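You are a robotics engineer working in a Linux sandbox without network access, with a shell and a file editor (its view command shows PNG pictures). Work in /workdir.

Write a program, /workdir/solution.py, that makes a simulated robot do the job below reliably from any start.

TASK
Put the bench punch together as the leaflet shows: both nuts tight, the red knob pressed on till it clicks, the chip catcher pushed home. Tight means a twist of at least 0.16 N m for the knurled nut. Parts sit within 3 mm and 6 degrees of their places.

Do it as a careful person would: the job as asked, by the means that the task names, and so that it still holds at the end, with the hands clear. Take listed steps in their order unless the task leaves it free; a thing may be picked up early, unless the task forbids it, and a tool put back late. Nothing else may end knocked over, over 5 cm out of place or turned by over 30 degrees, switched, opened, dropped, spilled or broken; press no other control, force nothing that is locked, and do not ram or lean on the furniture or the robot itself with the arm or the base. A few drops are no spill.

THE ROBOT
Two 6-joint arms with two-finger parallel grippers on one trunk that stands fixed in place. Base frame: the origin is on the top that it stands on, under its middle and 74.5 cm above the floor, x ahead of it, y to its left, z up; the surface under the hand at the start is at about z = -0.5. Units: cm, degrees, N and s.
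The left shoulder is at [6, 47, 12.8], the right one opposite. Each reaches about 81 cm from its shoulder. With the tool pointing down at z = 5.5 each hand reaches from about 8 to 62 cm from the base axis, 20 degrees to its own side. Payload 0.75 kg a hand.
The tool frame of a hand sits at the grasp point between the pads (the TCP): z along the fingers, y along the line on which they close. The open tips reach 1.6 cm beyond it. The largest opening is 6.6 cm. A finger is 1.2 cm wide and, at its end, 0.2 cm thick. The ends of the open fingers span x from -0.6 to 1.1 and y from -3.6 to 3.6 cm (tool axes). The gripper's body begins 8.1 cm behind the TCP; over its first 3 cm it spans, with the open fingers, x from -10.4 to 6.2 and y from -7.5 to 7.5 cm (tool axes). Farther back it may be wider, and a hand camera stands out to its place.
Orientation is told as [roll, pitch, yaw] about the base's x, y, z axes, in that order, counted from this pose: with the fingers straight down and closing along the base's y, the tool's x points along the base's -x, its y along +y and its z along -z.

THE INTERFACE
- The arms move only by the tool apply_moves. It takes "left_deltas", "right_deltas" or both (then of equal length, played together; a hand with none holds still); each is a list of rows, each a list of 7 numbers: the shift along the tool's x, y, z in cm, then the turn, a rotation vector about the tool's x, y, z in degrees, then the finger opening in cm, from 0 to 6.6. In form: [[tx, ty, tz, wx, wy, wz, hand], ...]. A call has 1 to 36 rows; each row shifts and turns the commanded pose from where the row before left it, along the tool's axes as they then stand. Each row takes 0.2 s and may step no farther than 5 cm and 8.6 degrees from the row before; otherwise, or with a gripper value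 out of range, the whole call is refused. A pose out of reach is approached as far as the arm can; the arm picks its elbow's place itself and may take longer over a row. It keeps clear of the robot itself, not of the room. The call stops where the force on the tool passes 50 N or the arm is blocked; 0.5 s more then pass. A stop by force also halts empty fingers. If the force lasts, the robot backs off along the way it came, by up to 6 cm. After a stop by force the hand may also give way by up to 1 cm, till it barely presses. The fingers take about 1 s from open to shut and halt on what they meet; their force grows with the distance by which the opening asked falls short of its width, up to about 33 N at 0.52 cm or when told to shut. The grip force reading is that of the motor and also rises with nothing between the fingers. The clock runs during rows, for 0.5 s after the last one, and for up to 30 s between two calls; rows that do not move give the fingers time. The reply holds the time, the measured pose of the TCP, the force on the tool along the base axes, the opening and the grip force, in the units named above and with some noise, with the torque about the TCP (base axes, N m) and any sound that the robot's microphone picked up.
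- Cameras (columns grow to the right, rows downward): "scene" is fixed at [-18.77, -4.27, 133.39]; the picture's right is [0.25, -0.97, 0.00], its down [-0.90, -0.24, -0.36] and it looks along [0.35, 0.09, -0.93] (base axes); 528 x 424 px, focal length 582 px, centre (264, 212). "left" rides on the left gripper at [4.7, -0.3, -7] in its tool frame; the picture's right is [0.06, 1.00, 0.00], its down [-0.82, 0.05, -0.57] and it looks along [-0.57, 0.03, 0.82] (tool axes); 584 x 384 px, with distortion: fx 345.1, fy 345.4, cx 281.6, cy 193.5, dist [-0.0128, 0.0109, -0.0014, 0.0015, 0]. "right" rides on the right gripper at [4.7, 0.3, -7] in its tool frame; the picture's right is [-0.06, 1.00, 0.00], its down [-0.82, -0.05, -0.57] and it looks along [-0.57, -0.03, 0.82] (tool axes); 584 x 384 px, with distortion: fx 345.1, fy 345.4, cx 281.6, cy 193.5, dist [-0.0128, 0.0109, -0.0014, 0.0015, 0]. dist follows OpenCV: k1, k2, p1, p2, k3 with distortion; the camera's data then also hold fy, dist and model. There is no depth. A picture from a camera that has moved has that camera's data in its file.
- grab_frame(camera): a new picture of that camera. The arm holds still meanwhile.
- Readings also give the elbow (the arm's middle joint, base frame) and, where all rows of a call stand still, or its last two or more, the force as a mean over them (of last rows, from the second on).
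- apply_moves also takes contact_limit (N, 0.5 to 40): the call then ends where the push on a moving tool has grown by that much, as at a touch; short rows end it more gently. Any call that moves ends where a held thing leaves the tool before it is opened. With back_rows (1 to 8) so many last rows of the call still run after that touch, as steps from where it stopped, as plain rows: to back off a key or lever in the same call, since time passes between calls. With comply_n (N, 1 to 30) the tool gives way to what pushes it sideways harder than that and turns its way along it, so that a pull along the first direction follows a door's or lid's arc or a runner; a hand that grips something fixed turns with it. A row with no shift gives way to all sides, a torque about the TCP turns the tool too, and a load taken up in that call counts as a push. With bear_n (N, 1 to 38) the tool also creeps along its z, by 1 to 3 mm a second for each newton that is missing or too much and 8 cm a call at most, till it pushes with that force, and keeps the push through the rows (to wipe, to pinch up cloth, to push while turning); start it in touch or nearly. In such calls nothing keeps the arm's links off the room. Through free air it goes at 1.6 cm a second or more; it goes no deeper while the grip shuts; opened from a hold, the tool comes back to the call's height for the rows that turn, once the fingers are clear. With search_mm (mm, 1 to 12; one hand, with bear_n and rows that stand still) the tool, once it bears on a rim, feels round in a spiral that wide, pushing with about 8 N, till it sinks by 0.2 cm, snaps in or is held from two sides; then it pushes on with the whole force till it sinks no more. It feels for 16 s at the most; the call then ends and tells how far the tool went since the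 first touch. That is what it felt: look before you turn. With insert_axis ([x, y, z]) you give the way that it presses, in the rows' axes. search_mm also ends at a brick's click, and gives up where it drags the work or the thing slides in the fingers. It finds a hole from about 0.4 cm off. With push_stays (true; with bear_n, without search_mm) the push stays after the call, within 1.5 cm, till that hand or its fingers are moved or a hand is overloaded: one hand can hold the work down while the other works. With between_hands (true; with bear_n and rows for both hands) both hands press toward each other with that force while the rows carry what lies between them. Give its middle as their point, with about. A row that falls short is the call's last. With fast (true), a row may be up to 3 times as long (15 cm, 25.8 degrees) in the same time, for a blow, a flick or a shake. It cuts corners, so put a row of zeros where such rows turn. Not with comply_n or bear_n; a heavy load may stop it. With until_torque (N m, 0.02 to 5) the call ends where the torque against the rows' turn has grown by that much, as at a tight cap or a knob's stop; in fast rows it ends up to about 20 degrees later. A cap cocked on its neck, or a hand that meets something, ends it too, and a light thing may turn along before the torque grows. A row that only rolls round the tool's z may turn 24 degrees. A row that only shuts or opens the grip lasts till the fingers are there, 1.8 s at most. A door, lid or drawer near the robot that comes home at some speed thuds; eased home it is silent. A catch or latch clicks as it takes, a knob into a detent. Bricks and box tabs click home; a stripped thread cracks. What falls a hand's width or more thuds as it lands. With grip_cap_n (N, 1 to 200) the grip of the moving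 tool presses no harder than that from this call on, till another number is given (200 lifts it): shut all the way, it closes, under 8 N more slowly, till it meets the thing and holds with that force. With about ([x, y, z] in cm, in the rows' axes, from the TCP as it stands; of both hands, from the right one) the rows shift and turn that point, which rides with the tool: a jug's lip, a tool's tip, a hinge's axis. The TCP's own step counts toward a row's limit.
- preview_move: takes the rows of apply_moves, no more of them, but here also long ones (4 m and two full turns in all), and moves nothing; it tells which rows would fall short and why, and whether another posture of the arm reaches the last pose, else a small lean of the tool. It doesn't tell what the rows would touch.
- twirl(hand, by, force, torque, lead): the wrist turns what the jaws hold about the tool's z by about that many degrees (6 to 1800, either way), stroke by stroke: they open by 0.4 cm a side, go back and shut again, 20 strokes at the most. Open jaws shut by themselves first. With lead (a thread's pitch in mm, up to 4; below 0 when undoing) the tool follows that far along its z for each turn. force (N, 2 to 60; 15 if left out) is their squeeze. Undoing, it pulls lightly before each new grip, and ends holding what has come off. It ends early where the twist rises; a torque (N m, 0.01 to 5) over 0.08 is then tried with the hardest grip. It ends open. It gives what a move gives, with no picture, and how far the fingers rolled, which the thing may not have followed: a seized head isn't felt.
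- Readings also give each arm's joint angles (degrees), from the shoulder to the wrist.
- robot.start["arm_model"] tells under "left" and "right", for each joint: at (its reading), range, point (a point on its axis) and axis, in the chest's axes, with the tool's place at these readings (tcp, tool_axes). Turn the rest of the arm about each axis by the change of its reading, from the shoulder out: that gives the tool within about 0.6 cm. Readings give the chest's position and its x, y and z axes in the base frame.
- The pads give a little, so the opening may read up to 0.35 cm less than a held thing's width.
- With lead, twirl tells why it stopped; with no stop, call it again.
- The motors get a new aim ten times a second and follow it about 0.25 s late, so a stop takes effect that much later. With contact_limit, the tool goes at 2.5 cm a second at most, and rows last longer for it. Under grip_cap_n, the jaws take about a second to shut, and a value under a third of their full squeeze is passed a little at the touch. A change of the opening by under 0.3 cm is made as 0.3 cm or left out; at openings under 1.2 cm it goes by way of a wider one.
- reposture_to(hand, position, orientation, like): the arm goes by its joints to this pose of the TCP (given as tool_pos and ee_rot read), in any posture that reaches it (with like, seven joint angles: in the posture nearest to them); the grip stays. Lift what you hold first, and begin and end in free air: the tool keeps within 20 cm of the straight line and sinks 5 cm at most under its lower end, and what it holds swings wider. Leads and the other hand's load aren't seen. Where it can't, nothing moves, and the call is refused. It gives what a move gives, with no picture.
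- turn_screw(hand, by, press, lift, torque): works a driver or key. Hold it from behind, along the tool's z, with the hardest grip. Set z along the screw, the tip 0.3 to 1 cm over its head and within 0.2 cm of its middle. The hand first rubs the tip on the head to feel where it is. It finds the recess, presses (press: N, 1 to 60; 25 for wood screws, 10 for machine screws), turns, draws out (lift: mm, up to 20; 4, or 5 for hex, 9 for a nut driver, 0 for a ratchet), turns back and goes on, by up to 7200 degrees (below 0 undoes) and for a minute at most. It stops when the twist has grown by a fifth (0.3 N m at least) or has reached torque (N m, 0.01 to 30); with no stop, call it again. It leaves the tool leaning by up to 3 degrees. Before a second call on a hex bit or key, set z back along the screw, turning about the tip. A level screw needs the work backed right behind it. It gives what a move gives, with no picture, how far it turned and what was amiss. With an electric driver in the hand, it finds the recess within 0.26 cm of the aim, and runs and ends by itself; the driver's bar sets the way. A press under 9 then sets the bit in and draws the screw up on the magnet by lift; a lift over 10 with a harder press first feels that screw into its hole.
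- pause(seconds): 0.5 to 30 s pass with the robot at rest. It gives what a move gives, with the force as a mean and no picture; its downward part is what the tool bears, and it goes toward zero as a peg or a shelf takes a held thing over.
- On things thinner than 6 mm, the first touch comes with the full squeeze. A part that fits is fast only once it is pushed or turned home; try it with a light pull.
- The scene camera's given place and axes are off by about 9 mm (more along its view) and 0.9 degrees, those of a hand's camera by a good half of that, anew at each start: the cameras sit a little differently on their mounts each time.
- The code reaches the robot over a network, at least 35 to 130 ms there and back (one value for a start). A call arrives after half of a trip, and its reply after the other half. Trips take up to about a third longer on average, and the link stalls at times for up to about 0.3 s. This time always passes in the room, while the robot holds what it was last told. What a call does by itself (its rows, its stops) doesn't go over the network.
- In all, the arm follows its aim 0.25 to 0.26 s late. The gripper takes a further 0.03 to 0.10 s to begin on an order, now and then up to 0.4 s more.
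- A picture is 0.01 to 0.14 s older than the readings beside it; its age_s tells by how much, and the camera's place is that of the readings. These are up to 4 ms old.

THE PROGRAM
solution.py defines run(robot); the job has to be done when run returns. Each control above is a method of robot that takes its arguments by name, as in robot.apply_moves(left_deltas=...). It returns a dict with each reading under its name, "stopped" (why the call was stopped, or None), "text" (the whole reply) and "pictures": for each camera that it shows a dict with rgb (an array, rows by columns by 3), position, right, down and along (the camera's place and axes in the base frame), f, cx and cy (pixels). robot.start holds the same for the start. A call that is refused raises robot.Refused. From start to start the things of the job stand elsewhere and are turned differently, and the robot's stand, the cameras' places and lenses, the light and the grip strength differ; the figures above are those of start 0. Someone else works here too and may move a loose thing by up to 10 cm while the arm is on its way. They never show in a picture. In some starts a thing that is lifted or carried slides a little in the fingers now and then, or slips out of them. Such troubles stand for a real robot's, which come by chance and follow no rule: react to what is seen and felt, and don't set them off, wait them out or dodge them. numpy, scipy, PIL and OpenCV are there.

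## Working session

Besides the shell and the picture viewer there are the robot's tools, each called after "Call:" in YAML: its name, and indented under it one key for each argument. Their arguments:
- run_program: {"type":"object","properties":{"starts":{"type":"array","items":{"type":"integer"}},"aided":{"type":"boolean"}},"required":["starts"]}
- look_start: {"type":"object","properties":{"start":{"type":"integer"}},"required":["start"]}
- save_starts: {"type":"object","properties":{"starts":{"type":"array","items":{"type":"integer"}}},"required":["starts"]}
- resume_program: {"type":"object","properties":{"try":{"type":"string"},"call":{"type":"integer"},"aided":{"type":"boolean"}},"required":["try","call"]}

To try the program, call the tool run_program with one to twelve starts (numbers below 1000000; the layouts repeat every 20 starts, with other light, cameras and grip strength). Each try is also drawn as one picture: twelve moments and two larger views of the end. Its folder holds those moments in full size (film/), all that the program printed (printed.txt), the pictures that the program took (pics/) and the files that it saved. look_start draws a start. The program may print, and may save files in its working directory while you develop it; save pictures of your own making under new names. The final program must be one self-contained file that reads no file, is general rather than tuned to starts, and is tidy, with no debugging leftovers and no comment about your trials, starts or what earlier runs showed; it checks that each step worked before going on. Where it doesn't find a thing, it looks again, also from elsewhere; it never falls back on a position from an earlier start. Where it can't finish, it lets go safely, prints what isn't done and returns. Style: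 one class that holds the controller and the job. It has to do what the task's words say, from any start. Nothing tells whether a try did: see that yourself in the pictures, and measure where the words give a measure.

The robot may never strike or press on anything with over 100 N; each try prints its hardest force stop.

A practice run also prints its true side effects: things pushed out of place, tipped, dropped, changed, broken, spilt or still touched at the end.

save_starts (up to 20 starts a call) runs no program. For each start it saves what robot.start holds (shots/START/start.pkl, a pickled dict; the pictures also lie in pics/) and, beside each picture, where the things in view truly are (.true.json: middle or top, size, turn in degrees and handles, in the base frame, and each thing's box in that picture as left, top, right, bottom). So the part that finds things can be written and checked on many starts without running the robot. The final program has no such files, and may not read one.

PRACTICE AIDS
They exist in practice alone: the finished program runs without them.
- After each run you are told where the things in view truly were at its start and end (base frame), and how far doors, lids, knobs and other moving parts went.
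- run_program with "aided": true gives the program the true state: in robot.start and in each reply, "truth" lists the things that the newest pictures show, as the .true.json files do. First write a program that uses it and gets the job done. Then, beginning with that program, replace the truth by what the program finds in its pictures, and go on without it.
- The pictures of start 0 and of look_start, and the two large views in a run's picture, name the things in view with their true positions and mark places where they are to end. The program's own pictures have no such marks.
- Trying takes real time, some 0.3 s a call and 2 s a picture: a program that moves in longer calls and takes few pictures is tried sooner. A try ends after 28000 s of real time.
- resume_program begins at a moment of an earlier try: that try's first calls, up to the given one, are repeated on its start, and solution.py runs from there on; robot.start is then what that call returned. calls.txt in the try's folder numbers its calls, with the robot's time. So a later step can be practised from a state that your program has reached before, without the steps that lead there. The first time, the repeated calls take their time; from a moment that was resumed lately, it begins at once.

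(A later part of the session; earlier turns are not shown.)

```bash
cd /workdir && ls src dev && wc -l src/*.py
```

```text
dev:
__pycache__
ba.py
ba0.py
ba1.py
ba2.py
body.py
cal0.py
dbg.py
err.py
err2.py
fake.py
fing.py
fr.py
fr2.py
fr3.py
lg.sh
lib0.py
log.txt
mask.py
meas.py
meas2.py
moved.py
ov.py
path.py
pics.py
prev.py
sub.py
t.py
t_base.py
t_cal.py
t_cal2.py
t_calls.py
t_cat.py
t_fake.py
t_gat.py
t_grip.py
t_id.py
t_mouth.py
t_plan.py
t_reach.py
t_route.py
t_sag.py
t_spr.py
t_stand.py
t_sur.py
v.py
x_aid.py
x_cat.py
x_data.py
x_full.py
x_nut.py
x_prev.py
x_res.py

src:
a_math.py
b_edges.py
c_arm.py
d_parts.py
f_move.py
g_see.py
h_hand.py
i_job.py
    76 src/a_math.py
   245 src/b_edges.py
   102 src/c_arm.py
   115 src/d_parts.py
   244 src/f_move.py
   447 src/g_see.py
   203 src/h_hand.py
   362 src/i_job.py
  1794 total
```

```bash
cd /workdir && cat src/a_math.py src/c_arm.py src/d_parts.py && cat build.py
```

```text
import itertools
from types import SimpleNamespace as Record

import cv2
import numpy as np
from numpy.linalg import inv, norm
from scipy.sparse.csgraph import dijkstra
from scipy.spatial.distance import cdist
from scipy.spatial.transform import Rotation

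EX, EY, EZ = np.eye(3)
DEG = np.pi / 180


# ---------------------------------------------------------------------------- poses (4 x 4, cm)

def frame(rotation=np.eye(3), position=(0, 0, 0)):
    pose = np.eye(4)
    pose[:3, :3], pose[:3, 3] = rotation, position
    return pose


def shift(*offset):
    return frame(position=np.hstack(offset))


def turn(axis, degrees):
    return frame(cv2.Rodrigues(np.asarray(axis, float) * degrees * DEG)[0])


def from_twist(twist):
    """Pose from a shift (cm) and a rotation vector (degrees)."""
    return frame(cv2.Rodrigues(np.asarray(twist[3:], float) * DEG)[0], twist[:3])


def to_twist(pose):
    return np.r_[pose[:3, 3], Rotation.from_matrix(pose[:3, :3]).as_rotvec(degrees=True)]


def adjoint(pose):
    """The matrix that takes a twist along a pose's own axes to the frame in which the pose is given."""
    rotation = pose[:3, :3]
    return np.block([[rotation, np.cross(pose[:3, 3], rotation.T).T * DEG], [np.zeros((3, 3)), rotation]])


def apply(pose, points):
    return np.asarray(points, float) @ pose[:3, :3].T + pose[:3, 3]


def unit(vectors):
    return vectors / np.maximum(norm(vectors, axis=-1, keepdims=True), 1e-9)


def angle_between(a, b):
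    return np.arccos(np.clip(unit(a) @ unit(b), -1, 1)) / DEG


def swing(a, b):
    """The smallest rotation that takes direction a to direction b."""
    axis = np.cross(unit(a), unit(b))
    if norm(axis) < 1e-9:
        axis = np.cross(a, [0.6, 0.8, 0.1])
    return turn(unit(axis), angle_between(a, b))


def about(point, motion):
    return shift(point) @ motion @ shift(-np.asarray(point, float))


def heading(vector):
    return np.arctan2(vector[1], vector[0]) / DEG


def blend(a, b, share):
    rotation = to_twist(inv(a) @ b)[3:] * share
    return frame(a[:3, :3] @ turn(rotation, 1)[:3, :3], a[:3, 3] + share * (b[:3, 3] - a[:3, 3]))


# ---------------------------------------------------------------------------- the arms

SIDES = {"left": 1, "right": -1}
FINGERS_DOWN = turn(EY, 180)
JOINT_AXES = (2, 1, 1, 2, 1, 2)
STIFFNESS = np.array([0.75, 4.6, 4.0, 0.18, 0.65, 0.18])      # N m for each degree that a joint lags its aim
FRICTION_LAG = np.array([0.27, 0.75, 0.4, 0.1, 0.1, 0.22])    # degrees of lag that friction alone holds
RUN_UP = np.array([0.25, 0.4, 0.4, 0.4, 0.4, 0.7])            # degrees that each joint turns to be sure of its lag
OPEN = 6.6
PADS = np.array([0.33, 0, 1.15])                              # where the fingertips hold a part, in the tool frame
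TIPS = np.array([0.38, 0, 1.55])
LEEWAY = 1.1                                                  # how much wider than a part the fingers open
TRAVEL_GAP, ARM_GAP = 2.6, 3.0
LIFT = 4.0 * EZ                                               # frees any part from its holder
REGRIP = 2.5                                                  # what setting a part down costs in a plan
STAND = make_shape(boxes=[(-14, 17, y - 10.5, y + 10.5, -2, 0) for y in (-47, 47)],
                   rods=[(0, 0, 5.8, -2, 3), (0, 0, 2.5, 0, 90),
                         *((6, y, radius, 0, top) for y in (-47, 47) for radius, top in ((10.3, 0.7), (9, 8), (6.2, 16)))])


def make_chain(start, hand):
    """Link lengths and joint ranges of one arm; the left arm's angles are counted like the right one's."""
    model = start["arm_model"][hand]
    points, used = np.array(model["point"]), [0, 1, 3, 4, 5, 6]
    upper = points[3] - points[1]
    return Record(shoulder=points[1] + start["chest position"], upper=norm(upper), fore=norm(points[5] - points[3]),
                  hand=norm(model["tcp"] - points[5]), crook=angle_between(upper, EZ) * np.sign(
                      upper[:2] @ (points[5] - points[1])[:2]) - model["at"][1],
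                  limits=np.array(model["range"])[used], used=used,
                  signs=np.where(np.array(JOINT_AXES) == 2, -SIDES[hand], 1))


def link_frames(chain, joints):
    """The frames of the six joints and, last, of the tool."""
    links = (chain.shoulder, (0, 0, 0), turn(EY, chain.crook)[:3, 2] * chain.upper, EZ * chain.fore, (0, 0, 0), (0, 0, 0))
    pose, frames = np.eye(4), []
    for link, axis, angle in zip(links, JOINT_AXES, joints):
        pose = pose @ frame(cv2.Rodrigues(np.eye(3)[axis] * angle * DEG)[0], link)
        frames.append(pose)
    return frames + [pose @ shift(0, 0, chain.hand)]


def forward(chain, joints):
    return link_frames(chain, joints)[-1]


def jacobian(chain, joints):
    """Shift (cm) and turn (rad) of the tool along the base axes for one radian of each joint."""
    *frames, tool = link_frames(chain, joints)
    axes = np.array([pose[:3, axis] for pose, axis in zip(frames, JOINT_AXES)])
    return np.c_[np.cross(axes, tool[:3, 3] - np.array(frames)[:, :3, 3]), axes].T


def inverse(chain, pose):
    """Joint angles, elbow up and wrist bent forward, for a pose of the tool; None beyond the arm's length."""
    wrist = pose[:3, 3] - chain.hand * pose[:3, 2] - chain.shoulder
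    span = norm(wrist)
    if not 3 < span < chain.upper + chain.fore - 0.05:
        return None
    raised = np.arccos((chain.upper ** 2 + span ** 2 - chain.fore ** 2) / (2 * chain.upper * span)) / DEG
    lowered = np.arccos((chain.fore ** 2 + span ** 2 - chain.upper ** 2) / (2 * chain.fore * span)) / DEG
    slope, waist = angle_between(wrist, EZ), heading(wrist)
    shoulder = slope - raised - chain.crook
    rest = (turn(EZ, waist) @ turn(EY, slope + lowered))[:3, :3].T @ pose[:3, :3]
    return np.array([waist, shoulder, slope + lowered - shoulder, heading(rest[:, 2]),
                     np.arccos(np.clip(rest[2, 2], -1, 1)) / DEG, heading([-rest[2, 0], rest[2, 1]])])


def finger_edges(width):
    """The edges of both fingers that the hand's own camera sees, in the tool frame."""
    lines = np.array([[(0.87, -0.01, 1.56), (-0.118, -0.01, 1.56)], [(-0.118, -0.015, 1.56), (-1.768, 0.446, -3)],
                      [(0.87, 0.2, 1.56), (1.466, 1.49, -1.4)]]) + EY * width / 2
    return Record(shape=make_shape(lines=np.vstack([lines, lines * [1, -1, 1]]), spacing=0.12))


def mask_fingers(view, camera_from_tool, width):
    blade = [(0.87, 0, 1.54), (-0.11, 0, 1.54), (0.87, 0.19, 1.54), (-2.3, 0.6, -4.5), (1.95, 2.56, -3.85),
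             (1.95, 0.55, -3.85), (-2.3, 3, -4.5)]
    for side in (-1, 1):
        root = list(itertools.product((-2.3, 2.45 - 0.15 * side), (1.5, 6), (-4.4, -4.8)))
        for corners in (blade, root):
            pixels = project(view, apply(camera_from_tool, (corners + EY * width / 2) * [1, side, 1]))
            hull = cv2.convexHull(np.round(pixels).astype(np.int32))
            cv2.fillConvexPoly(view.free, hull, 0)
            cv2.polylines(view.free, [hull], True, 0, 7)


def gripper_spheres(width, lens):
    """Spheres (x, y, z, radius) in the tool frame that cover the gripper; the finger ends come first."""
    spheres = []
    for z in (1.42, 1.05, 0.55, -0.1, -0.95, -2.0, -3.2, -4.6, -6.5):
        rise = 1.54 - max(z, -4.6)
        radius = min(0.1 + 0.17 * rise, 1.1)
        for x in np.linspace(radius - 0.11 - 0.363 * rise, 0.87 + 0.2 * rise + 0.8 * (z < -4) - radius, 3):
            spheres += [(x, side * (width / 2 + 0.1 * rise + radius), z, radius) for side in (-1, 1)]
    spheres += [(x, y, -9.3, 1.35) for x in (-1, 1) for y in np.linspace(-6.4, 6.4, 9)]
    spheres += [(*(lens + [0.5, 0, -0.7]), 1.3), (3.3, 0, -8.7, 1.0), (5.2, 0, -8.0, 1.1)]
    spheres += [(x, y, z, 2.2) for x, z in ((-9.7, -12.6), (-7.3, -13.6)) for y in (-1.5, 1.5)]
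    spheres += [(-0.7, 0, z, 3.6) for z in (-12.5, -16)] + [(0, 0, -20, 4.5)]
    return np.array(spheres)


# ---------------------------------------------------------------------------- the things on the bench
# Each thing's frame is in the middle of its underside, z up as the leaflet shows it. The base's slot faces -y.

POST_X, DIE_X = 10.2, 4.0
FLOOR_Z, ROOF_Z, DECK_Z, PEDESTAL_Z, POST_Z = 0.52, 2.52, 3.4, 4.49, 11.92
PAIR = (-1, 1)
ROUND = ("bush", "spring", "pin", "nut", "knob")
FLAT = ("bar", "guide", "catcher")
BOARDS = ("parts board", "bar board")
FIXTURES = ("base", *BOARDS)
SOLID = ("base", *FLAT, *ROUND)
ROUND_PARTS = 9
TIGHT, WRIST_FRICTION = 0.16, 0.12                            # N m
TRIES = 6                                                     # of each step
SURE = 18                                                     # merit of a fit that leaves no doubt


def mirrored(x0, x1, *rest):
    return [(-x1, -x0, *rest), (x0, x1, *rest)]


SHAPES = {
    "base": make_shape(
        boxes=[(-11.8, 11.8, -5, 5, 0.22, FLOOR_Z), *mirrored(6.04, 11.8, -5, 5, 0.4, ROOF_Z),
               *mirrored(5.65, 7, -3.95, 4.9, 0.4, ROOF_Z), (-7, 7, 3.5, 5, 0.4, ROOF_Z),
               (-11.8, 11.8, -2.98, 5, ROOF_Z, DECK_Z), (-10, 10, 1.36, 2.97, DECK_Z, PEDESTAL_Z),
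               *mirrored(9.14, 11.54, -1.98, 2.97, DECK_Z, PEDESTAL_Z)],
        rods=[(s * POST_X, 0, 0.395, PEDESTAL_Z, POST_Z - 0.05) for s in PAIR],
        rings=[(s * DIE_X, 0, 0.76, DECK_Z) for s in PAIR]),
    "bush": make_shape(rods=[(0, 0, 0.67, 0, 0.82), (0, 0, 1.1, 0.8, 1.7)],
                       rings=[(0, 0, 0.31, 0), (0, 0, 0.31, 1.7)], spacing=0.13),
    "guide": make_shape(boxes=[(-11.39, 11.39, -1.79, 1.79, 0, 1.36)],
                        rods=[(s * DIE_X, 0, 0.45, 1.36, 1.8) for s in PAIR],
                        rings=[(s * x, 0, r, z) for s in PAIR for x, r, z in (
                            (POST_X, 0.42, 0), (POST_X, 0.42, 1.36), (DIE_X, 0.31, 0), (DIE_X, 0.31, 1.8))]),
    "spring": make_shape(rods=[(0, 0, 0.82, 0.08, 2.32)], rings=[(0, 0, 0.64, 0.08), (0, 0, 0.64, 2.32)], spacing=0.13),
    "pin": make_shape(rods=[(0, 0, 0.3, 0.08, 3.62), (0, 0, 0.85, 3.6, 4.6)], rings=[(0, 0, 0.75, 4.7)], spacing=0.13),
    "bar": make_shape(boxes=[(-11.38, 11.38, -1.99, 1.99, 0, 1.09)], rods=[(0, 0, 0.4, 1.09, 2.05)],
                      rings=[(s * POST_X, 0, 0.44, z) for s in PAIR for z in (0, 1.09)]),
    "nut": make_shape(rods=[(0, 0, 0.81, 0, 0.42), (0, 0, 1.34, 0.4, 1.4)],
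                      rings=[(0, 0, 0.43, 0), (0, 0, 0.43, 1.4)], spacing=0.13),
    "knob": make_shape(rods=[(0, 0, 1.11, 0, 1.35), (0, 0, 2.17, 1.33, 2.18)], rings=[(0, 0, 1.27, 2.7)], spacing=0.2),
    "catcher": make_shape(boxes=[(-5.4, 5.4, -2.15, 4.42, 0, 0.2), *mirrored(5.22, 5.4, -2.15, 4.42, 0, 1.8),
                                 (-5.4, 5.4, -2.15, -1.97, 0, 1.8), (-5.4, 5.4, 4.24, 4.42, 0, 1.8),
                                 (-1.18, 1.18, -4.45, -2.15, 0.25, 1.5)]),
    "parts board": make_shape(
        boxes=[(-8.48, 8.48, -13.48, 13.48, 0, 0.8), *mirrored(1.91, 5.09, -4.09, -0.91, 0.8, 1.68),
               *mirrored(2.11, 4.89, 8.11, 10.89, 0.8, 3.58)],
        rods=[(s * 3.5, 3.5, 0.4, 0.8, 1.9) for s in PAIR],
        rings=[(s * 3.5, y, r, z) for s in PAIR for y, r, z in ((-2.5, 0.76, 1.68), (9.5, 0.345, 3.58))], spacing=0.4),
    "bar board": make_shape(boxes=[(-12.48, 12.48, -13.48, 13.48, 0, 0.8), *mirrored(6.1, 6.9, 0.05, 4.65, 0.8, 1.78),
                                   *mirrored(6.1, 6.9, 7.65, 12.2, 0.8, 1.78)], spacing=0.4),
    "leaflet": make_shape(boxes=[(-21, 21, 0, 29.7, -0.3, 0)], spacing=0.7),
}

# The ways in which a round part may come to rest: its tilt, and in how many directions that is tried.
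RESTS = {
    "bush": ((0, 1), (30, 6), (62, 12), (90, 12), (120, 12), (150, 6), (180, 1)),
    "spring": ((0, 1), (30, 6), (62, 12), (90, 13)),
    "pin": ((0, 1), (66, 24), (82, 24), (97, 24), (180, 1)),
    "nut": ((0, 1), (25, 6), (50, 12), (90, 12), (125, 12), (155, 6), (180, 1)),
    "knob": ((0, 1), (28, 8), (54, 14), (90, 14), (150, 8), (180, 1)),
}

# Where the pads can hold each part, how wide it is there, and at which turns about its own z.
# Only the first hold serves to fit the part; the others serve to lay it down more handily.
HOLDS = {
    "base": [((s * 10.9, 0.495, 4.3), 4.95, [0, 180]) for s in PAIR],
    "bush": [((0, 0, z), 2.18, [0]) for z in (1.32, 0.95)],
    "guide": [((x, 0, 0.7), 3.58, [0]) for x in (0, -2.2, 2.2)],
    "spring": [((0, 0, 1.3), 1.64, [0])],
    "pin": [((0, 0, z), 1.69, [0]) for z in (4.15, 3.8)],
    "bar": [((x, 0, 0.6), 3.98, [0]) for x in (0, -2.6, 2.6)],
    "nut": [((0, 0, z), 2.64, [0]) for z in (0.85, 0.55)],
    "knob": [((0, 0, z), 4.36, [0]) for z in (1.6, 1.4)],
    "catcher": [((0, -3.6, 0.95), 2.36, [90, 270]), ((0, 4.33, 1.0), 0.2, [0, 180]),
                *(((s * 5.31, 0.8, 1.0), 0.2, [90, 270]) for s in PAIR)],
}

# The turns that leave a part looking the same.
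SPINS = [turn(EZ, angle) for angle in range(0, 360, 15)]
SYMMETRIES = {**dict.fromkeys(ROUND, SPINS), "guide": SPINS[::12], "bar": SPINS[::12], "catcher": SPINS[:1],
              "spring": SPINS + [about(1.2 * EZ, turn(EY, 180)) @ spin for spin in SPINS]}

# The leaflet's steps: part, its place on the base, and where, seen from that place, it starts to fit.
# The catcher may at first be left short of its place, and taken the rest of the way with a new grip.
STEPS = [Record(kind=kind, seat=shift(place), entry=entry, short=entry * [0, 0.5, 0]) for kind, place, entry in (
    *(("bush", (s * DIE_X, 0, 2.6), 0.8 * EZ) for s in PAIR),
    ("guide", (0, 0, PEDESTAL_Z), (POST_Z - PEDESTAL_Z) * EZ),
    *(("spring", (s * DIE_X, 0, 5.9), 0.45 * EZ) for s in PAIR),
    *(("pin", (s * DIE_X, 0, 4.8), 1.5 * EZ) for s in PAIR),
    ("bar", (0, 0, 9.5), (POST_Z - 9.5) * EZ),
    *(("nut", (s * POST_X, 0, 10.7), (POST_Z - 10.7) * EZ) for s in PAIR),
    ("knob", (0, 0, 10.65), 0.9 * EZ),
    ("catcher", (0, -1.0, FLOOR_Z), -8.4 * EY))]

# The places (x, y) that the left hand's camera looks at to see its half of the bench.
SURVEY = np.array([(15, 14), (28, 14), (41, 14), (41, 27), (28, 27), (15, 27), (20, 38), (30, 40), (41, 40)])
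WIDE_SURVEY = np.array([(11, 30), (11, 10), (25, 5), (38, 5), (36, 20), (24, 22), (26, 37), (28, 52), (42, 48), (48, 35), (48, 20)])


def make_thing(kind, pose=None, merit=0):
    return Record(kind=kind, shape=SHAPES[kind], pose=pose, merit=merit, step=None)


def middle_of(thing):
    return apply(thing.pose, thing.shape.middle)


def resting(shape, attitude):
    """A shape in an attitude, with its middle over the origin and its lowest point at z = 0."""
    x, y, _ = apply(attitude, shape.middle)
    return shift(-x, -y, -apply(attitude, shape.points)[:, 2].min()) @ attitude
"""build.py            -> final solution.py (no debug lines)
   build.py dev [exp]  -> solution.py with logging, run() taken from dev/<exp>.py"""
import sys,glob
def text(dev):
    s=''.join(open(f).read() for f in sorted(glob.glob('/workdir/src/*.py')))
    if dev: return "import os,sys;os.environ['OPENBLAS_NUM_THREADS']='1';sys.path.insert(0,'/workdir/dev');import dbg;from dbg import log;"+s
    return ''.join(l for l in s.splitlines(True) if not l.rstrip().endswith('#dbg'))
if __name__=='__main__':
    dev=len(sys.argv)>1
    s=text(dev)
    if dev: s+='\n\n'+open('/workdir/dev/%s.py'%(sys.argv[2] if len(sys.argv)>2 else 'x_full')).read()
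    compile(s,'solution.py','exec');open('/workdir/solution.py','w').write(s);print(len(s.splitlines()),'lines')
```

```bash
cd /workdir && cat src/b_edges.py
```

```text
# ---------------------------------------------------------------------------- shapes and their edges

def make_shape(boxes=(), rods=(), rings=(), lines=(), spacing=0.3):
    """A rigid thing made of boxes (x0, x1, y0, y1, z0, z1) and upright rods (x, y, r, z0, z1).

    rings (x, y, r, z) and lines (from, to) are further edges, such as the mouths of holes.
    """
    boxes, rods = np.reshape(boxes, (-1, 3, 2)).astype(float), np.reshape(rods, (-1, 5)).astype(float)
    shape = Record(boxes=boxes, rods=rods, spacing=spacing)
    points, tangents = [], []

    def along(a, b):
        count = max(2, int(norm(b - a) / spacing))
        return a + np.outer((np.arange(count) + 0.5) / count, b - a)

    for box, axis, i, j in itertools.product(boxes, range(3), (0, 1), (0, 1)):
        u, v = (axis + 1) % 3, (axis + 2) % 3
        ends = np.zeros((2, 3))
        ends[:, axis], ends[:, u], ends[:, v] = box[axis], box[u, i], box[v, j]
        edge = along(*ends)
        filled = sum(distance_to(shape, edge + a * np.eye(3)[u] + b * np.eye(3)[v]) < 0
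                     for a in (-0.02, 0.02) for b in (-0.02, 0.02))
        points.append(edge[filled % 2 == 1])
        tangents.append(np.tile(np.eye(3)[axis], (len(points[-1]), 1)))
    for a, b in np.reshape(lines, (-1, 2, 3)).astype(float):
        points.append(along(a, b))
        tangents.append(np.tile(unit(b - a), (len(points[-1]), 1)))
    for x, y, radius, z in [*rings, *((*rod[:3], z) for rod in rods for z in rod[3:])]:
        angles = np.linspace(0, 2 * np.pi, max(20, int(2 * np.pi * radius / spacing)), endpoint=False)
        outward = np.c_[np.cos(angles), np.sin(angles), 0 * angles]
        points.append([x, y, z] + radius * outward)
        tangents.append(np.cross(EZ, outward))
    shape.points, shape.tangents = np.vstack(points), np.vstack(tangents)
    shape.low, shape.high = shape.points.min(0), shape.points.max(0)
    shape.middle = (shape.low + shape.high) / 2
    return shape


def distance_to(shape, points):
    """Signed distance from points in the shape's own frame to its surface."""
    nearest = np.full(len(points), np.inf)
    excesses = [np.maximum(box[:, 0] - points, points - box[:, 1]) for box in shape.boxes]
    excesses += [np.c_[np.hypot(points[:, 0] - x, points[:, 1] - y) - radius,
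                       np.maximum(z0 - points[:, 2], points[:, 2] - z1)] for x, y, radius, z0, z1 in shape.rods]
    for excess in excesses:
        nearest = np.minimum(nearest, norm(np.maximum(excess, 0), axis=1) + np.minimum(excess.max(1), 0))
    return nearest


def hidden_by(shape, points, eye, margin):
    """Which of the points the shape, grown by margin, hides from the eye (all in the shape's frame)."""
    rays = eye - points
    rays[np.abs(rays) < 1e-9] = 1e-9
    hidden = np.zeros(len(points), bool)
    for box in shape.boxes:
        a, b = (box[:, 0] - margin - points) / rays, (box[:, 1] + margin - points) / rays
        hidden |= np.maximum(np.minimum(a, b).max(1), 0) < np.minimum(np.maximum(a, b).min(1), 1)
    for x, y, radius, z0, z1 in shape.rods:
        offset, square = points[:, :2] - [x, y], (rays[:, :2] ** 2).sum(1)
        middle = -(offset * rays[:, :2]).sum(1) / square
        half = np.sqrt(np.maximum(middle ** 2 - ((offset ** 2).sum(1) - (radius + margin) ** 2) / square, 0))
        a, b = (z0 - margin - points[:, 2]) / rays[:, 2], (z1 + margin - points[:, 2]) / rays[:, 2]
        hidden |= (np.maximum(np.maximum(np.minimum(a, b), middle - half), 0)
                   < np.minimum(np.minimum(np.maximum(a, b), middle + half), 1))
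    return hidden


def outline(shape, eye):
    """Points and tangents of the edges that a shape shows to an eye given in its own frame."""
    points, tangents = [shape.points], [shape.tangents]
    for x, y, radius, z0, z1 in shape.rods:
        offset = eye[:2] - [x, y]
        if norm(offset) > 1.5 * radius:
            count = max(2, int((z1 - z0) / shape.spacing))
            heights = z0 + (np.arange(count) + 0.5) / count * (z1 - z0)
            for side in (-1, 1):
                angle = np.arctan2(offset[1], offset[0]) + side * np.arccos(radius / norm(offset))
                points.append([x + radius * np.cos(angle), y + radius * np.sin(angle), 0] + np.outer(heights, EZ))
                tangents.append(np.tile(EZ, (count, 1)))
    points, tangents = np.vstack(points), np.vstack(tangents)
    seen = ~hidden_by(shape, points, eye, -0.015)
    return points[seen], tangents[seen]


# ---------------------------------------------------------------------------- fitting shapes to pictures

def make_view(picture):
    """An undistorted picture, with its tones in linear light: brightness and two colour differences."""
    lens = np.array([[picture["f"], 0, picture["cx"] - 0.5],
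                     [0, picture.get("fy", picture["f"]), picture["cy"] - 0.5], [0, 0, 1]])
    rgb = np.asarray(picture["rgb"], np.float32)
    if "dist" in picture:
        maps = cv2.initUndistortRectifyMap(lens, np.asarray(picture["dist"], float), None, lens,
                                           rgb.shape[1::-1], cv2.CV_32FC1)
        rgb = np.clip(cv2.remap(rgb, *maps, cv2.INTER_CUBIC, borderMode=cv2.BORDER_REPLICATE), 0, 255)
    red, green, blue = cv2.split(cv2.GaussianBlur(rgb ** 2, (0, 0), 0.7))
    tones = cv2.merge([(red + 2 * green + blue) / 4, 1.2 * (red - blue), 1.2 * (green - (red + blue) / 2)])
    return Record(rgb=np.uint8(rgb), tones=tones, lens=lens, free=np.ones(rgb.shape[:2], np.uint8),
                  blockers=[], fields={})


def as_contrast(change, brightness):
    """A change of tone scaled so that edges in the shade count as much as those in the light."""
    level = np.sqrt(brightness + 25)
    return change / (2 * level * (level + 60))


def camera_pose(picture):
    axes = np.c_[picture["right"], picture["down"], picture["along"]]
    return frame(Rotation.from_matrix(axes).as_matrix(), picture["position"])


def project(view, points):
    return points[..., :2] / np.maximum(points[..., 2:], 0.1) * view.lens.diagonal()[:2] + view.lens[:2, 2]


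def sample(image, pixels, border=cv2.BORDER_REPLICATE):
    pixels = np.asarray(pixels, np.float32)
    values = cv2.remap(image, pixels.reshape(len(pixels), -1, 2), None, cv2.INTER_LINEAR, borderMode=border)
    return values.reshape(pixels.shape[:-1] + image.shape[2:])


def in_sight(view, points, own=None):
    """Which points (camera frame) lie in the picture, hidden neither by the fingers nor by a known thing."""
    seen = points[:, 2] > 2
    if seen.any():
        seen &= sample(view.free, project(view, points), cv2.BORDER_CONSTANT) > 0
    for thing, thing_from_camera in view.blockers:
        if thing is not own and seen.any():
            seen[seen] = ~hidden_by(thing.shape, apply(thing_from_camera, points[seen]), thing_from_camera[:3, 3], 0.03)
    return seen


def visible_edges(view, thing, camera_from_thing):
    """Edge points of a thing that a view should show: (own frame, pixels, normals in the picture)."""
    points, tangents = outline(thing.shape, inv(camera_from_thing)[:3, 3])
    local = apply(camera_from_thing, points)
    seen = in_sight(view, local, thing)
    points, local = points[seen], local[seen]
    pixels = project(view, local)
    run = unit(project(view, local + 0.01 * tangents[seen] @ camera_from_thing[:3, :3].T) - pixels)
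    return points, pixels, run[:, ::-1] * [-1, 1]


def edge_strength(view, pixels, normals, reach):
    """Change of tone and brightness at each edge point, every half pixel from -reach to reach along its normal."""
    offsets = np.arange(-reach - 0.5, reach + 0.75, 0.5)
    spots = pixels[:, None] + offsets[:, None] * normals[:, None]
    run = (normals[:, ::-1] * [1, -1])[:, None]
    profile = sum(sample(view.tones, spots + side * run) for side in (-1.2, 0, 1.2)) / 3
    return offsets[1:-1], norm(profile[:, 2:] - profile[:, :-2], axis=2), profile[:, 2:-2, 0]


def nearest_edges(view, pixels, normals, reach):
    """For each edge point, how far along its normal the likeliest real edge lies, and a weight for it."""
    offsets, strength, brightness = edge_strength(view, pixels, normals, reach)
    left, middle, right = strength[:, :-2], strength[:, 1:-1], strength[:, 2:]
    contrast = np.minimum(as_contrast(middle, brightness), 0.15)
    merit = np.where((middle >= left) & (middle > right) & (contrast > 0.012), np.sqrt(contrast), 0)
    best = np.arange(len(pixels)), np.argmax(merit * np.exp(-(offsets[1:-1] / reach) ** 2), axis=1)
    bend = np.minimum(left[best] - 2 * middle[best] + right[best], -1e-6)
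    found = offsets[1:-1][best[1]] + np.clip(0.25 * (left[best] - right[best]) / bend, -0.25, 0.25)
    return found, np.minimum(merit[best] ** 2 / 0.05, 1)


def fit_pose(pose, sightings, spread, reaches=(8, 5, 3, 2, 2), prior=None):
    """Adjust a pose until model edges lie on the edges in the pictures.

    A sighting (view, thing, before, after) has the thing at before @ pose @ after in the view's camera frame.
    spread is how far (cm, degrees, along the pose's own axes) the result may plausibly lie from prior.
    Returns the pose, the share of edge points that met an edge, their number, and the covariance.
    """
    prior = pose if prior is None else prior
    stiffness = np.diag(1 / np.asarray(spread, float) ** 2)
    result = Record(pose=pose, share=0.0, count=0, covariance=inv(stiffness))
    for reach in reaches:
        slopes, gaps, weights = [], [], []
        for view, thing, before, after in sightings:
            mount = before @ pose
            points, pixels, normals = visible_edges(view, thing, mount @ after)
            if len(points):
                points = apply(after, points)
                local = apply(mount, points)
                pull = normals * view.lens.diagonal()[:2] / local[:, 2:]
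                pull = np.c_[pull, -(pull * local[:, :2]).sum(1) / local[:, 2]] @ mount[:3, :3]
                gap, weight = nearest_edges(view, pixels, normals, reach)
                slopes.append(np.c_[pull, np.cross(points, pull) * DEG])
                gaps.append(gap)
                weights.append(weight)
        if not gaps:
            break
        slopes, gaps, weights = np.vstack(slopes), np.hstack(gaps), np.hstack(weights)
        strayed, step, noise = to_twist(inv(prior) @ pose), np.zeros(6), max(1.0, reach / 3)
        for scale in np.maximum(np.array([1, 0.5, 0.3, 0.2, 0.2]) * reach, 0.5):
            trust = weights / (1 + ((gaps - slopes @ step) / scale) ** 2) ** 2 / noise ** 2
            normal = slopes.T @ (slopes * trust[:, None]) + stiffness
            step = np.linalg.solve(normal, slopes.T @ (trust * gaps) - stiffness @ strayed)
        pose = pose @ from_twist(step)
        met = np.sqrt(weights) * (np.abs(gaps - slopes @ step) < 1.0)
        result = Record(pose=pose, share=met.mean(), count=met.sum(), covariance=inv(normal))
    return result


def edge_field(view, blur):
    """Thin edges as vectors at twice their angle, smeared out by blur pixels, for coarse matching."""
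    if not view.fields:
        gx, gy = (cv2.Scharr(view.tones, -1, i, 1 - i, scale=1 / 32) for i in (1, 0))
        doubled = np.dstack([(gx * gx - gy * gy).sum(2), 2 * (gx * gy).sum(2)])
        strength = as_contrast(np.sqrt(norm(doubled, axis=2)), view.tones[..., 0])
        angle = np.arctan2(doubled[..., 1], doubled[..., 0]) / 2
        grid, across = np.dstack(np.indices(angle.shape)[::-1]), np.dstack([np.cos(angle), np.sin(angle)])
        near = np.maximum(*(sample(strength, grid + side * across) for side in (-1, 1)))
        far = np.minimum(*(sample(strength, grid + side * across) for side in (-3, 3)))
        crest = (strength >= near) * np.sqrt(np.clip((strength - far - 0.008) / 0.04, 0, 1))
        view.fields[0] = np.int8(100 * unit(doubled) * (crest * view.free)[..., None])
    if blur not in view.fields:
        smeared = cv2.GaussianBlur(np.float32(view.fields[0]), (0, 0), blur) * blur * 2.5
        view.fields[blur] = np.int16(np.dstack([smeared * view.free[..., None], view.free]))
    return view.fields[blur]


def match_shifts(view, points, tangents, offsets, blur):
    """How well edge points (camera frame) meet the picture's edges at each offset: (sum of fits, points in sight)."""
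    field, sums, counts = edge_field(view, blur), [], []
    (fx, _, cx), (_, fy, cy), _ = view.lens.tolist()
    points, (tx, ty, tz) = np.float32(points), np.float32(tangents).T
    for batch in np.array_split(np.float32(offsets), 1 + len(offsets) // 500):
        x, y, z = (batch[:, i, None] + points[:, i] for i in range(3))
        x, y = x / np.maximum(z, 0.01), y / np.maximum(z, 0.01)
        columns, rows, du, dv = x * fx + cx, y * fy + cy, tx - tz * x, ty - tz * y
        found = cv2.remap(field, columns, rows, cv2.INTER_NEAREST)
        fits = (found[..., 0] * (dv * dv - du * du) - found[..., 1] * 2 * du * dv) / (du * du + dv * dv + 1e-9)
        sums.append(np.minimum(fits / 100, 1).sum(1))
        counts.append(found[..., 2].sum(1))
    return np.hstack(sums), np.hstack(counts)


def lattice(xs, ys, zs=(0,)):
    return np.stack(np.meshgrid(xs, ys, zs, indexing="ij"), -1).reshape(-1, 3).astype(float)


def span(limit, step):
    return np.arange(-round(limit / step), round(limit / step) + 1) * step
```

```bash
cd /workdir && cat src/f_move.py
```

```text
class PunchAssembler:
    """Drives both arms and puts the bench punch together."""

    def __init__(self, robot):
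        self.robot, self.cause, self.home = robot, None, None
        self.troubles = (RuntimeError, LookupError, ValueError, robot.Refused)
        self.hands = [Record(name=name, chain=make_chain(robot.start, name), offsets=np.zeros(6), play=np.zeros(6),
                             sag=np.zeros(6), opening=OPEN, held=None, tried=[], bound_for=[]) for name in SIDES]
        self.things = [make_thing(kind) for kind in SHAPES if kind not in ROUND]
        self.base = self.all_of("base")[0]
        self.sightings, self.last_seen, self.heard = [], {}, ""
        self.table = -0.5
        self.take_readings(robot.start)
        for hand in self.hands:
            hand.aim = hand.read.copy()
            hand.told_mount = inv(camera_pose(robot.start["pictures"][hand.name])) @ forward(hand.chain, hand.read)
            hand.mount = hand.finger_mount = hand.told_mount

    def all_of(self, *kinds):
        return [thing for thing in self.things if thing.kind in kinds]

    # ------------------------------------------------------------------------ talking to the robot

    def take_readings(self, reply):
        self.reply = reply
        self.heard += str(reply.get("heard", ""))
        for hand in self.hands:
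            rotation = Rotation.from_euler("xyz", reply[hand.name + "_ee_rot"], degrees=True).as_matrix()
            joints = np.array(reply[hand.name + "_joint angles"])[hand.chain.used] * hand.chain.signs
            finer = inverse(hand.chain, frame(rotation, reply[hand.name + "_tool_pos"]) @ FINGERS_DOWN)
            hand.read = finer if finer is not None and np.abs(finer - joints).max() < 2 else joints
            hand.width = reply[hand.name + "_width"]

    def joints(self, hand):
        return hand.read + hand.offsets

    def tool(self, hand):
        return forward(hand.chain, self.joints(hand))

    def other(self, hand):
        return self.hands[self.hands[0] is hand]

    def send(self, hand, aims, touching=False, **options):
        """Play a row for each of the aims, which are joint angles as the motors count them.

        A joint lags its aim by its play within the friction, which follows from the aims, and by its sag under
        weight, which is learned from every move in free air.
        """
        pose, rows = forward(hand.chain, hand.aim), []
        for aim in aims:
            goal = forward(hand.chain, aim)
            step = to_twist(inv(pose) @ goal)
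            widest = 23.5 if norm(step[:5]) < 1e-7 else 8.4
            for left in range(int(max(norm(step[:3]) / 4.8, norm(step[3:]) / widest)) + 1, 0, -1):
                following = blend(pose, goal, 1 / left)
                rows.append([*np.round(to_twist(inv(pose) @ following), 6).tolist(), float(hand.opening)])
                pose = following
            hand.play, hand.aim = np.clip(hand.play + aim - hand.aim, -FRICTION_LAG, FRICTION_LAG), np.array(aim)
        for first in range(0, len(rows), 36):
            self.take_readings(self.robot.apply_moves(**{hand.name + "_deltas": rows[first:first + 36]}, **options))
            if self.reply["stopped"] or "out of reach" in self.reply["text"]:
                hand.aim, hand.play = hand.read.copy(), np.clip(-hand.sag, -FRICTION_LAG, FRICTION_LAG)
                return False
        if not touching:
            hand.sag = hand.aim - hand.read - hand.play
        return True

    def set_opening(self, hand, opening):
        hand.opening = float(np.clip(opening, 0, OPEN))
        self.send(hand, [hand.aim] * 2)

    # ------------------------------------------------------------------------ reach and clearance

    def solve(self, hand, pose):
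        """Joint angles for a pose of the tool, or None unless it lies comfortably within reach."""
        joints = inverse(hand.chain, pose)
        if joints is None or joints[2] < 30 or joints[4] < 12 or abs(joints[3]) > 110:
            return None
        read = joints - hand.offsets
        return joints if np.all((read > hand.chain.limits[:, 0] + 4) & (read < hand.chain.limits[:, 1] - 4)) else None

    def arm_spheres(self, hand, joints, spheres):
        frames = link_frames(hand.chain, joints)
        links = [frames[a][:3, 3] + share * (frames[a + 1][:3, 3] - frames[a][:3, 3])
                 for a, share in ((2, 0.8), (2, 0.6), (2, 0.4), (2, 0.2), (2, 0))]
        return np.vstack([apply(frames[-1], spheres[:, :3]), links]), np.r_[spheres[:, 3], [4.0] * len(links)]

    def clearances(self, hand, path, opening, load=None, ignore=()):
        """For each set of joint angles, the room around each sphere of the arm and of a load (thing, grip)."""
        spheres = gripper_spheres(opening, inv(hand.mount)[:3, 3])
        if load:
            points = load[0].shape.points
            points = apply(load[1], points[::1 + len(points) // 90])
            spheres = np.vstack([spheres, np.c_[points, np.zeros(len(points))]])
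        placed = [self.arm_spheres(hand, joints, spheres) for joints in path]
        centres, radii = np.vstack([centre for centre, _ in placed]), placed[0][1]
        room = np.minimum(centres[:, 2] - self.table, self.room_at(centres, ignore))
        partner = self.other(hand)
        for joints in [self.joints(partner), *partner.bound_for]:
            others, sizes = self.arm_spheres(partner, joints, gripper_spheres(partner.width, inv(partner.mount)[:3, 3]))
            room = np.minimum(room, (cdist(centres, others) - sizes).min(1) - ARM_GAP)
        return room.reshape(len(path), -1) - radii

    def room_at(self, points, ignore=()):
        """Distance from points to the robot's stand and all things known to lie about."""
        room = distance_to(STAND, points)
        for thing in self.things:
            if thing.pose is not None and not any(thing is skipped for skipped in ignore):
                local = apply(inv(thing.pose), points)
                near = np.all((local > thing.shape.low - 8) & (local < thing.shape.high + 8), axis=1)
                if near.any():
                    room[near] = np.minimum(room[near], distance_to(thing.shape, local[near]))
        return room

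    def fouls_stand(self, hand, joints, opening):
        """Whether the robot would stop short of a posture so as to keep clear of its own body."""
        centres, radii = self.arm_spheres(hand, joints, gripper_spheres(opening, inv(hand.mount)[:3, 3]))
        if (distance_to(STAND, centres) - radii).min() > 4:
            return False
        poses = [forward(hand.chain, aim) for aim in np.linspace(hand.aim, joints - hand.offsets + [0, 0, 0.7, 0, -0.7, 0], 6)]
        rows = [[*to_twist(inv(a) @ b).tolist(), float(min(opening, OPEN))] for a, b in zip(poses, poses[1:])]
        return " %d (row" % len(rows) in self.robot.preview_move(**{hand.name + "_deltas": rows})["text"]

    def load_of(self, hand):
        return (hand.held, hand.grip) if hand.held else None

    # ------------------------------------------------------------------------ moving

    def raised(self, hand, joints, height):
        """Joint angles with the tool at least so high above the table, drawn in where the reach needs it."""
        pose = forward(hand.chain, joints)
        rise = self.table + height - pose[2, 3]
        if rise <= 0:
            return joints
        inward = unit((hand.chain.shoulder - pose[:3, 3]) * [1, 1, 0])
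        for pull in (0, 0.15, 0.3, 0.5):
            higher = self.solve(hand, shift(rise * (EZ + pull * inward)) @ pose)
            if higher is not None and np.abs(higher - joints).max() < 90:
                return higher
        return joints - np.eye(6)[1] * rise / max(norm(pose[:3, 3] - hand.chain.shoulder), 30) / DEG

    def leg(self, hand, a, b, pace):
        """Joint angles from a to b in rows of at most about pace cm, easing in and out."""
        ends = [forward(hand.chain, joints)[:3, 3] for joints in (a, (a + b) / 2, b)]
        length = max(norm(np.diff(ends, axis=0), axis=1).sum(), 0.4 * np.abs(b - a).max())
        shares = np.linspace(0, 1, int(1.3 * length / pace + np.sqrt(length / pace)) + 2)[1:]
        return [a + (b - a) * (share - 0.8 * np.sin(2 * np.pi * share) / (2 * np.pi)) for share in shares]

    def route(self, hand, goal):
        """Corner points of the lowest way to the goal that keeps clear of everything, or None."""
        start, best = self.joints(hand), (-np.inf, None)
        for detour, height in sorted(itertools.product(range(5), (0, 7, 11, 15, 19, 23, 28)),
                                     key=lambda way: (way[0] > 1, way[1])):
            a, b = self.raised(hand, start, height), self.raised(hand, goal, height)
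            folded = self.raised(hand, (a + b) / 2 + [0, -18, 26, 0, -8, 0], height)
            corners = [start, a, (a, folded, np.r_[a[:5], b[5]], np.r_[b[:5], a[5]], np.r_[folded[:5], b[5]])[detour], b, goal]
            path = [start] + [joints for a, b in zip(corners, corners[1:]) for joints in self.leg(hand, a, b, 2.0)]
            room = self.clearances(hand, path, hand.width, self.load_of(hand)).min(1)
            gone = np.r_[0, np.cumsum(np.abs(np.diff(path, axis=0)).max(1))]
            wanted = np.minimum(TRAVEL_GAP, np.minimum(room[0] + 0.04 * gone, room[-1] + 0.04 * (gone[-1] - gone)) - 0.1)
            spare = (room - wanted).min()
            if spare >= 0:
                return corners
            if np.all(room > np.minimum(wanted - 0.3, 0.9)):
                best = max(best, (spare, corners), key=lambda option: option[0])
        return best[1]

    def travel(self, hand, goal):
        corners = self.route(hand, goal)
        if corners is None:
            raise RuntimeError("no clear way for the %s arm" % hand.name)
        path = [joints for a, b in zip(corners, corners[1:]) if np.abs(b - a).max() > 1e-6
                for joints in self.leg(hand, a, b, 2.8 if hand.held else 3.8)]
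        if path and not self.follow(hand, path):
            raise RuntimeError("the %s arm was stopped on its way" % hand.name)

    def park(self, hand):
        goal = np.array([12 * SIDES[hand.name], -22, 105, 0, 90, 0.0])
        if np.abs(self.joints(hand) - goal)[:3].max() > 5:
            goal[5] = np.clip(self.joints(hand)[5], -90, 90)
            self.travel(hand, goal)

    def strain(self, hand, force):
        """How far the soft joints must be aimed beyond where they are for the fingertips to push by a force (N)."""
        wrench = np.r_[force, np.cross(self.tool(hand)[:3, :3] @ PADS, force)] / 100
        return wrench @ jacobian(hand.chain, self.joints(hand)) / STIFFNESS

    def follow(self, hand, path, force=(0, 0, 0), **options):
        """Take the joints through true angles, allowing for their sag and friction and for a force to push with."""
        aims, play, last, strain = [], hand.play, self.joints(hand), self.strain(hand, force)
        for joints in path:
            way = np.clip((joints - last) / 0.12, -1, 1)
            play = play + way ** 2 * (np.sign(way) * FRICTION_LAG - play)
            last = np.where(np.abs(way) == 1, joints, last)
            aims.append(joints - hand.offsets + hand.sag + play + strain)
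        return self.send(hand, aims + aims[-1:], **options)

    def reach(self, hand, pose):
        joints = inverse(hand.chain, pose)
        if joints is None:
            raise RuntimeError("out of the %s arm's reach" % hand.name)
        return joints

    def glide(self, hand, pose, pace=1.0, **options):
        """Move the tool straight from where it truly is to a pose, by pace cm a row."""
        here = self.tool(hand)
        count = int(norm(pose[:3, 3] - here[:3, 3]) / pace) + 1
        return self.follow(hand, [self.reach(hand, blend(here, pose, (row + 1) / count)) for row in range(count)], **options)

    def sneak(self, hand, pose, away):
        """Come to a pose exactly: from a little way off, with every joint turning one way only, in ever shorter steps."""
        goal, sag = self.reach(hand, pose), hand.sag
        way = goal - self.reach(hand, shift(away) @ pose)
        way = np.where(way < 0, -1, 1) * np.maximum(np.abs(way), RUN_UP)
        self.follow(hand, np.linspace(self.joints(hand), goal - 1.3 * way, 4)[1:])
        for stage, share in enumerate((0.75, 0.3, 0, 0)):
            start = self.joints(hand)
            rest = goal - share * way - start
            if stage == 3 and (self.tool(hand) - pose)[:3, 3] @ unit(away) < 0.13:
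                break
            ahead = rest * way <= 0
            lag = np.where(ahead, hand.play, np.sign(way) * FRICTION_LAG) + hand.sag - hand.offsets
            aims = list(np.linspace(start, start + rest * ~ahead, 6)[1:] + lag)
            self.send(hand, aims + aims[-1:], touching=stage == 3)
            if (self.tool(hand) - forward(hand.chain, goal - share * way))[:3, 3] @ unit(away) > 0.6 + share:
                hand.sag = sag
                self.glide(hand, shift(away) @ self.tool(hand))
                raise RuntimeError("the %s hand met something" % hand.name)
        log("    sneak", stage, apply(self.tool(hand) - pose, PADS), (self.joints(hand) - goal) * np.sign(way))  #dbg

    def roll(self, hand, angle, pace, **options):
        """Turn the wrist alone to an angle, by pace degrees a row."""
        rows = int(abs(angle - hand.aim[5]) / pace) + 1
        return self.send(hand, np.linspace(hand.aim, np.r_[hand.aim[:5], angle], rows + 1)[1:], True, **options)

    def bear(self, hand, force):
        """Stay in place and push with the fingertips by a force (N, base axes)."""
        joints = self.joints(hand)  #dbg
        lag = self.strain(hand, force)
        aim = hand.read + hand.sag + lag + np.clip(lag, -FRICTION_LAG, FRICTION_LAG)
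        self.send(hand, [*np.linspace(hand.aim, aim, 5)[1:], aim], touching=True)
        log("  bear", force, np.array(self.reply[hand.name + "_wrist_force"]), (self.tool(hand) - forward(hand.chain, joints))[:3, 3])  #dbg
```

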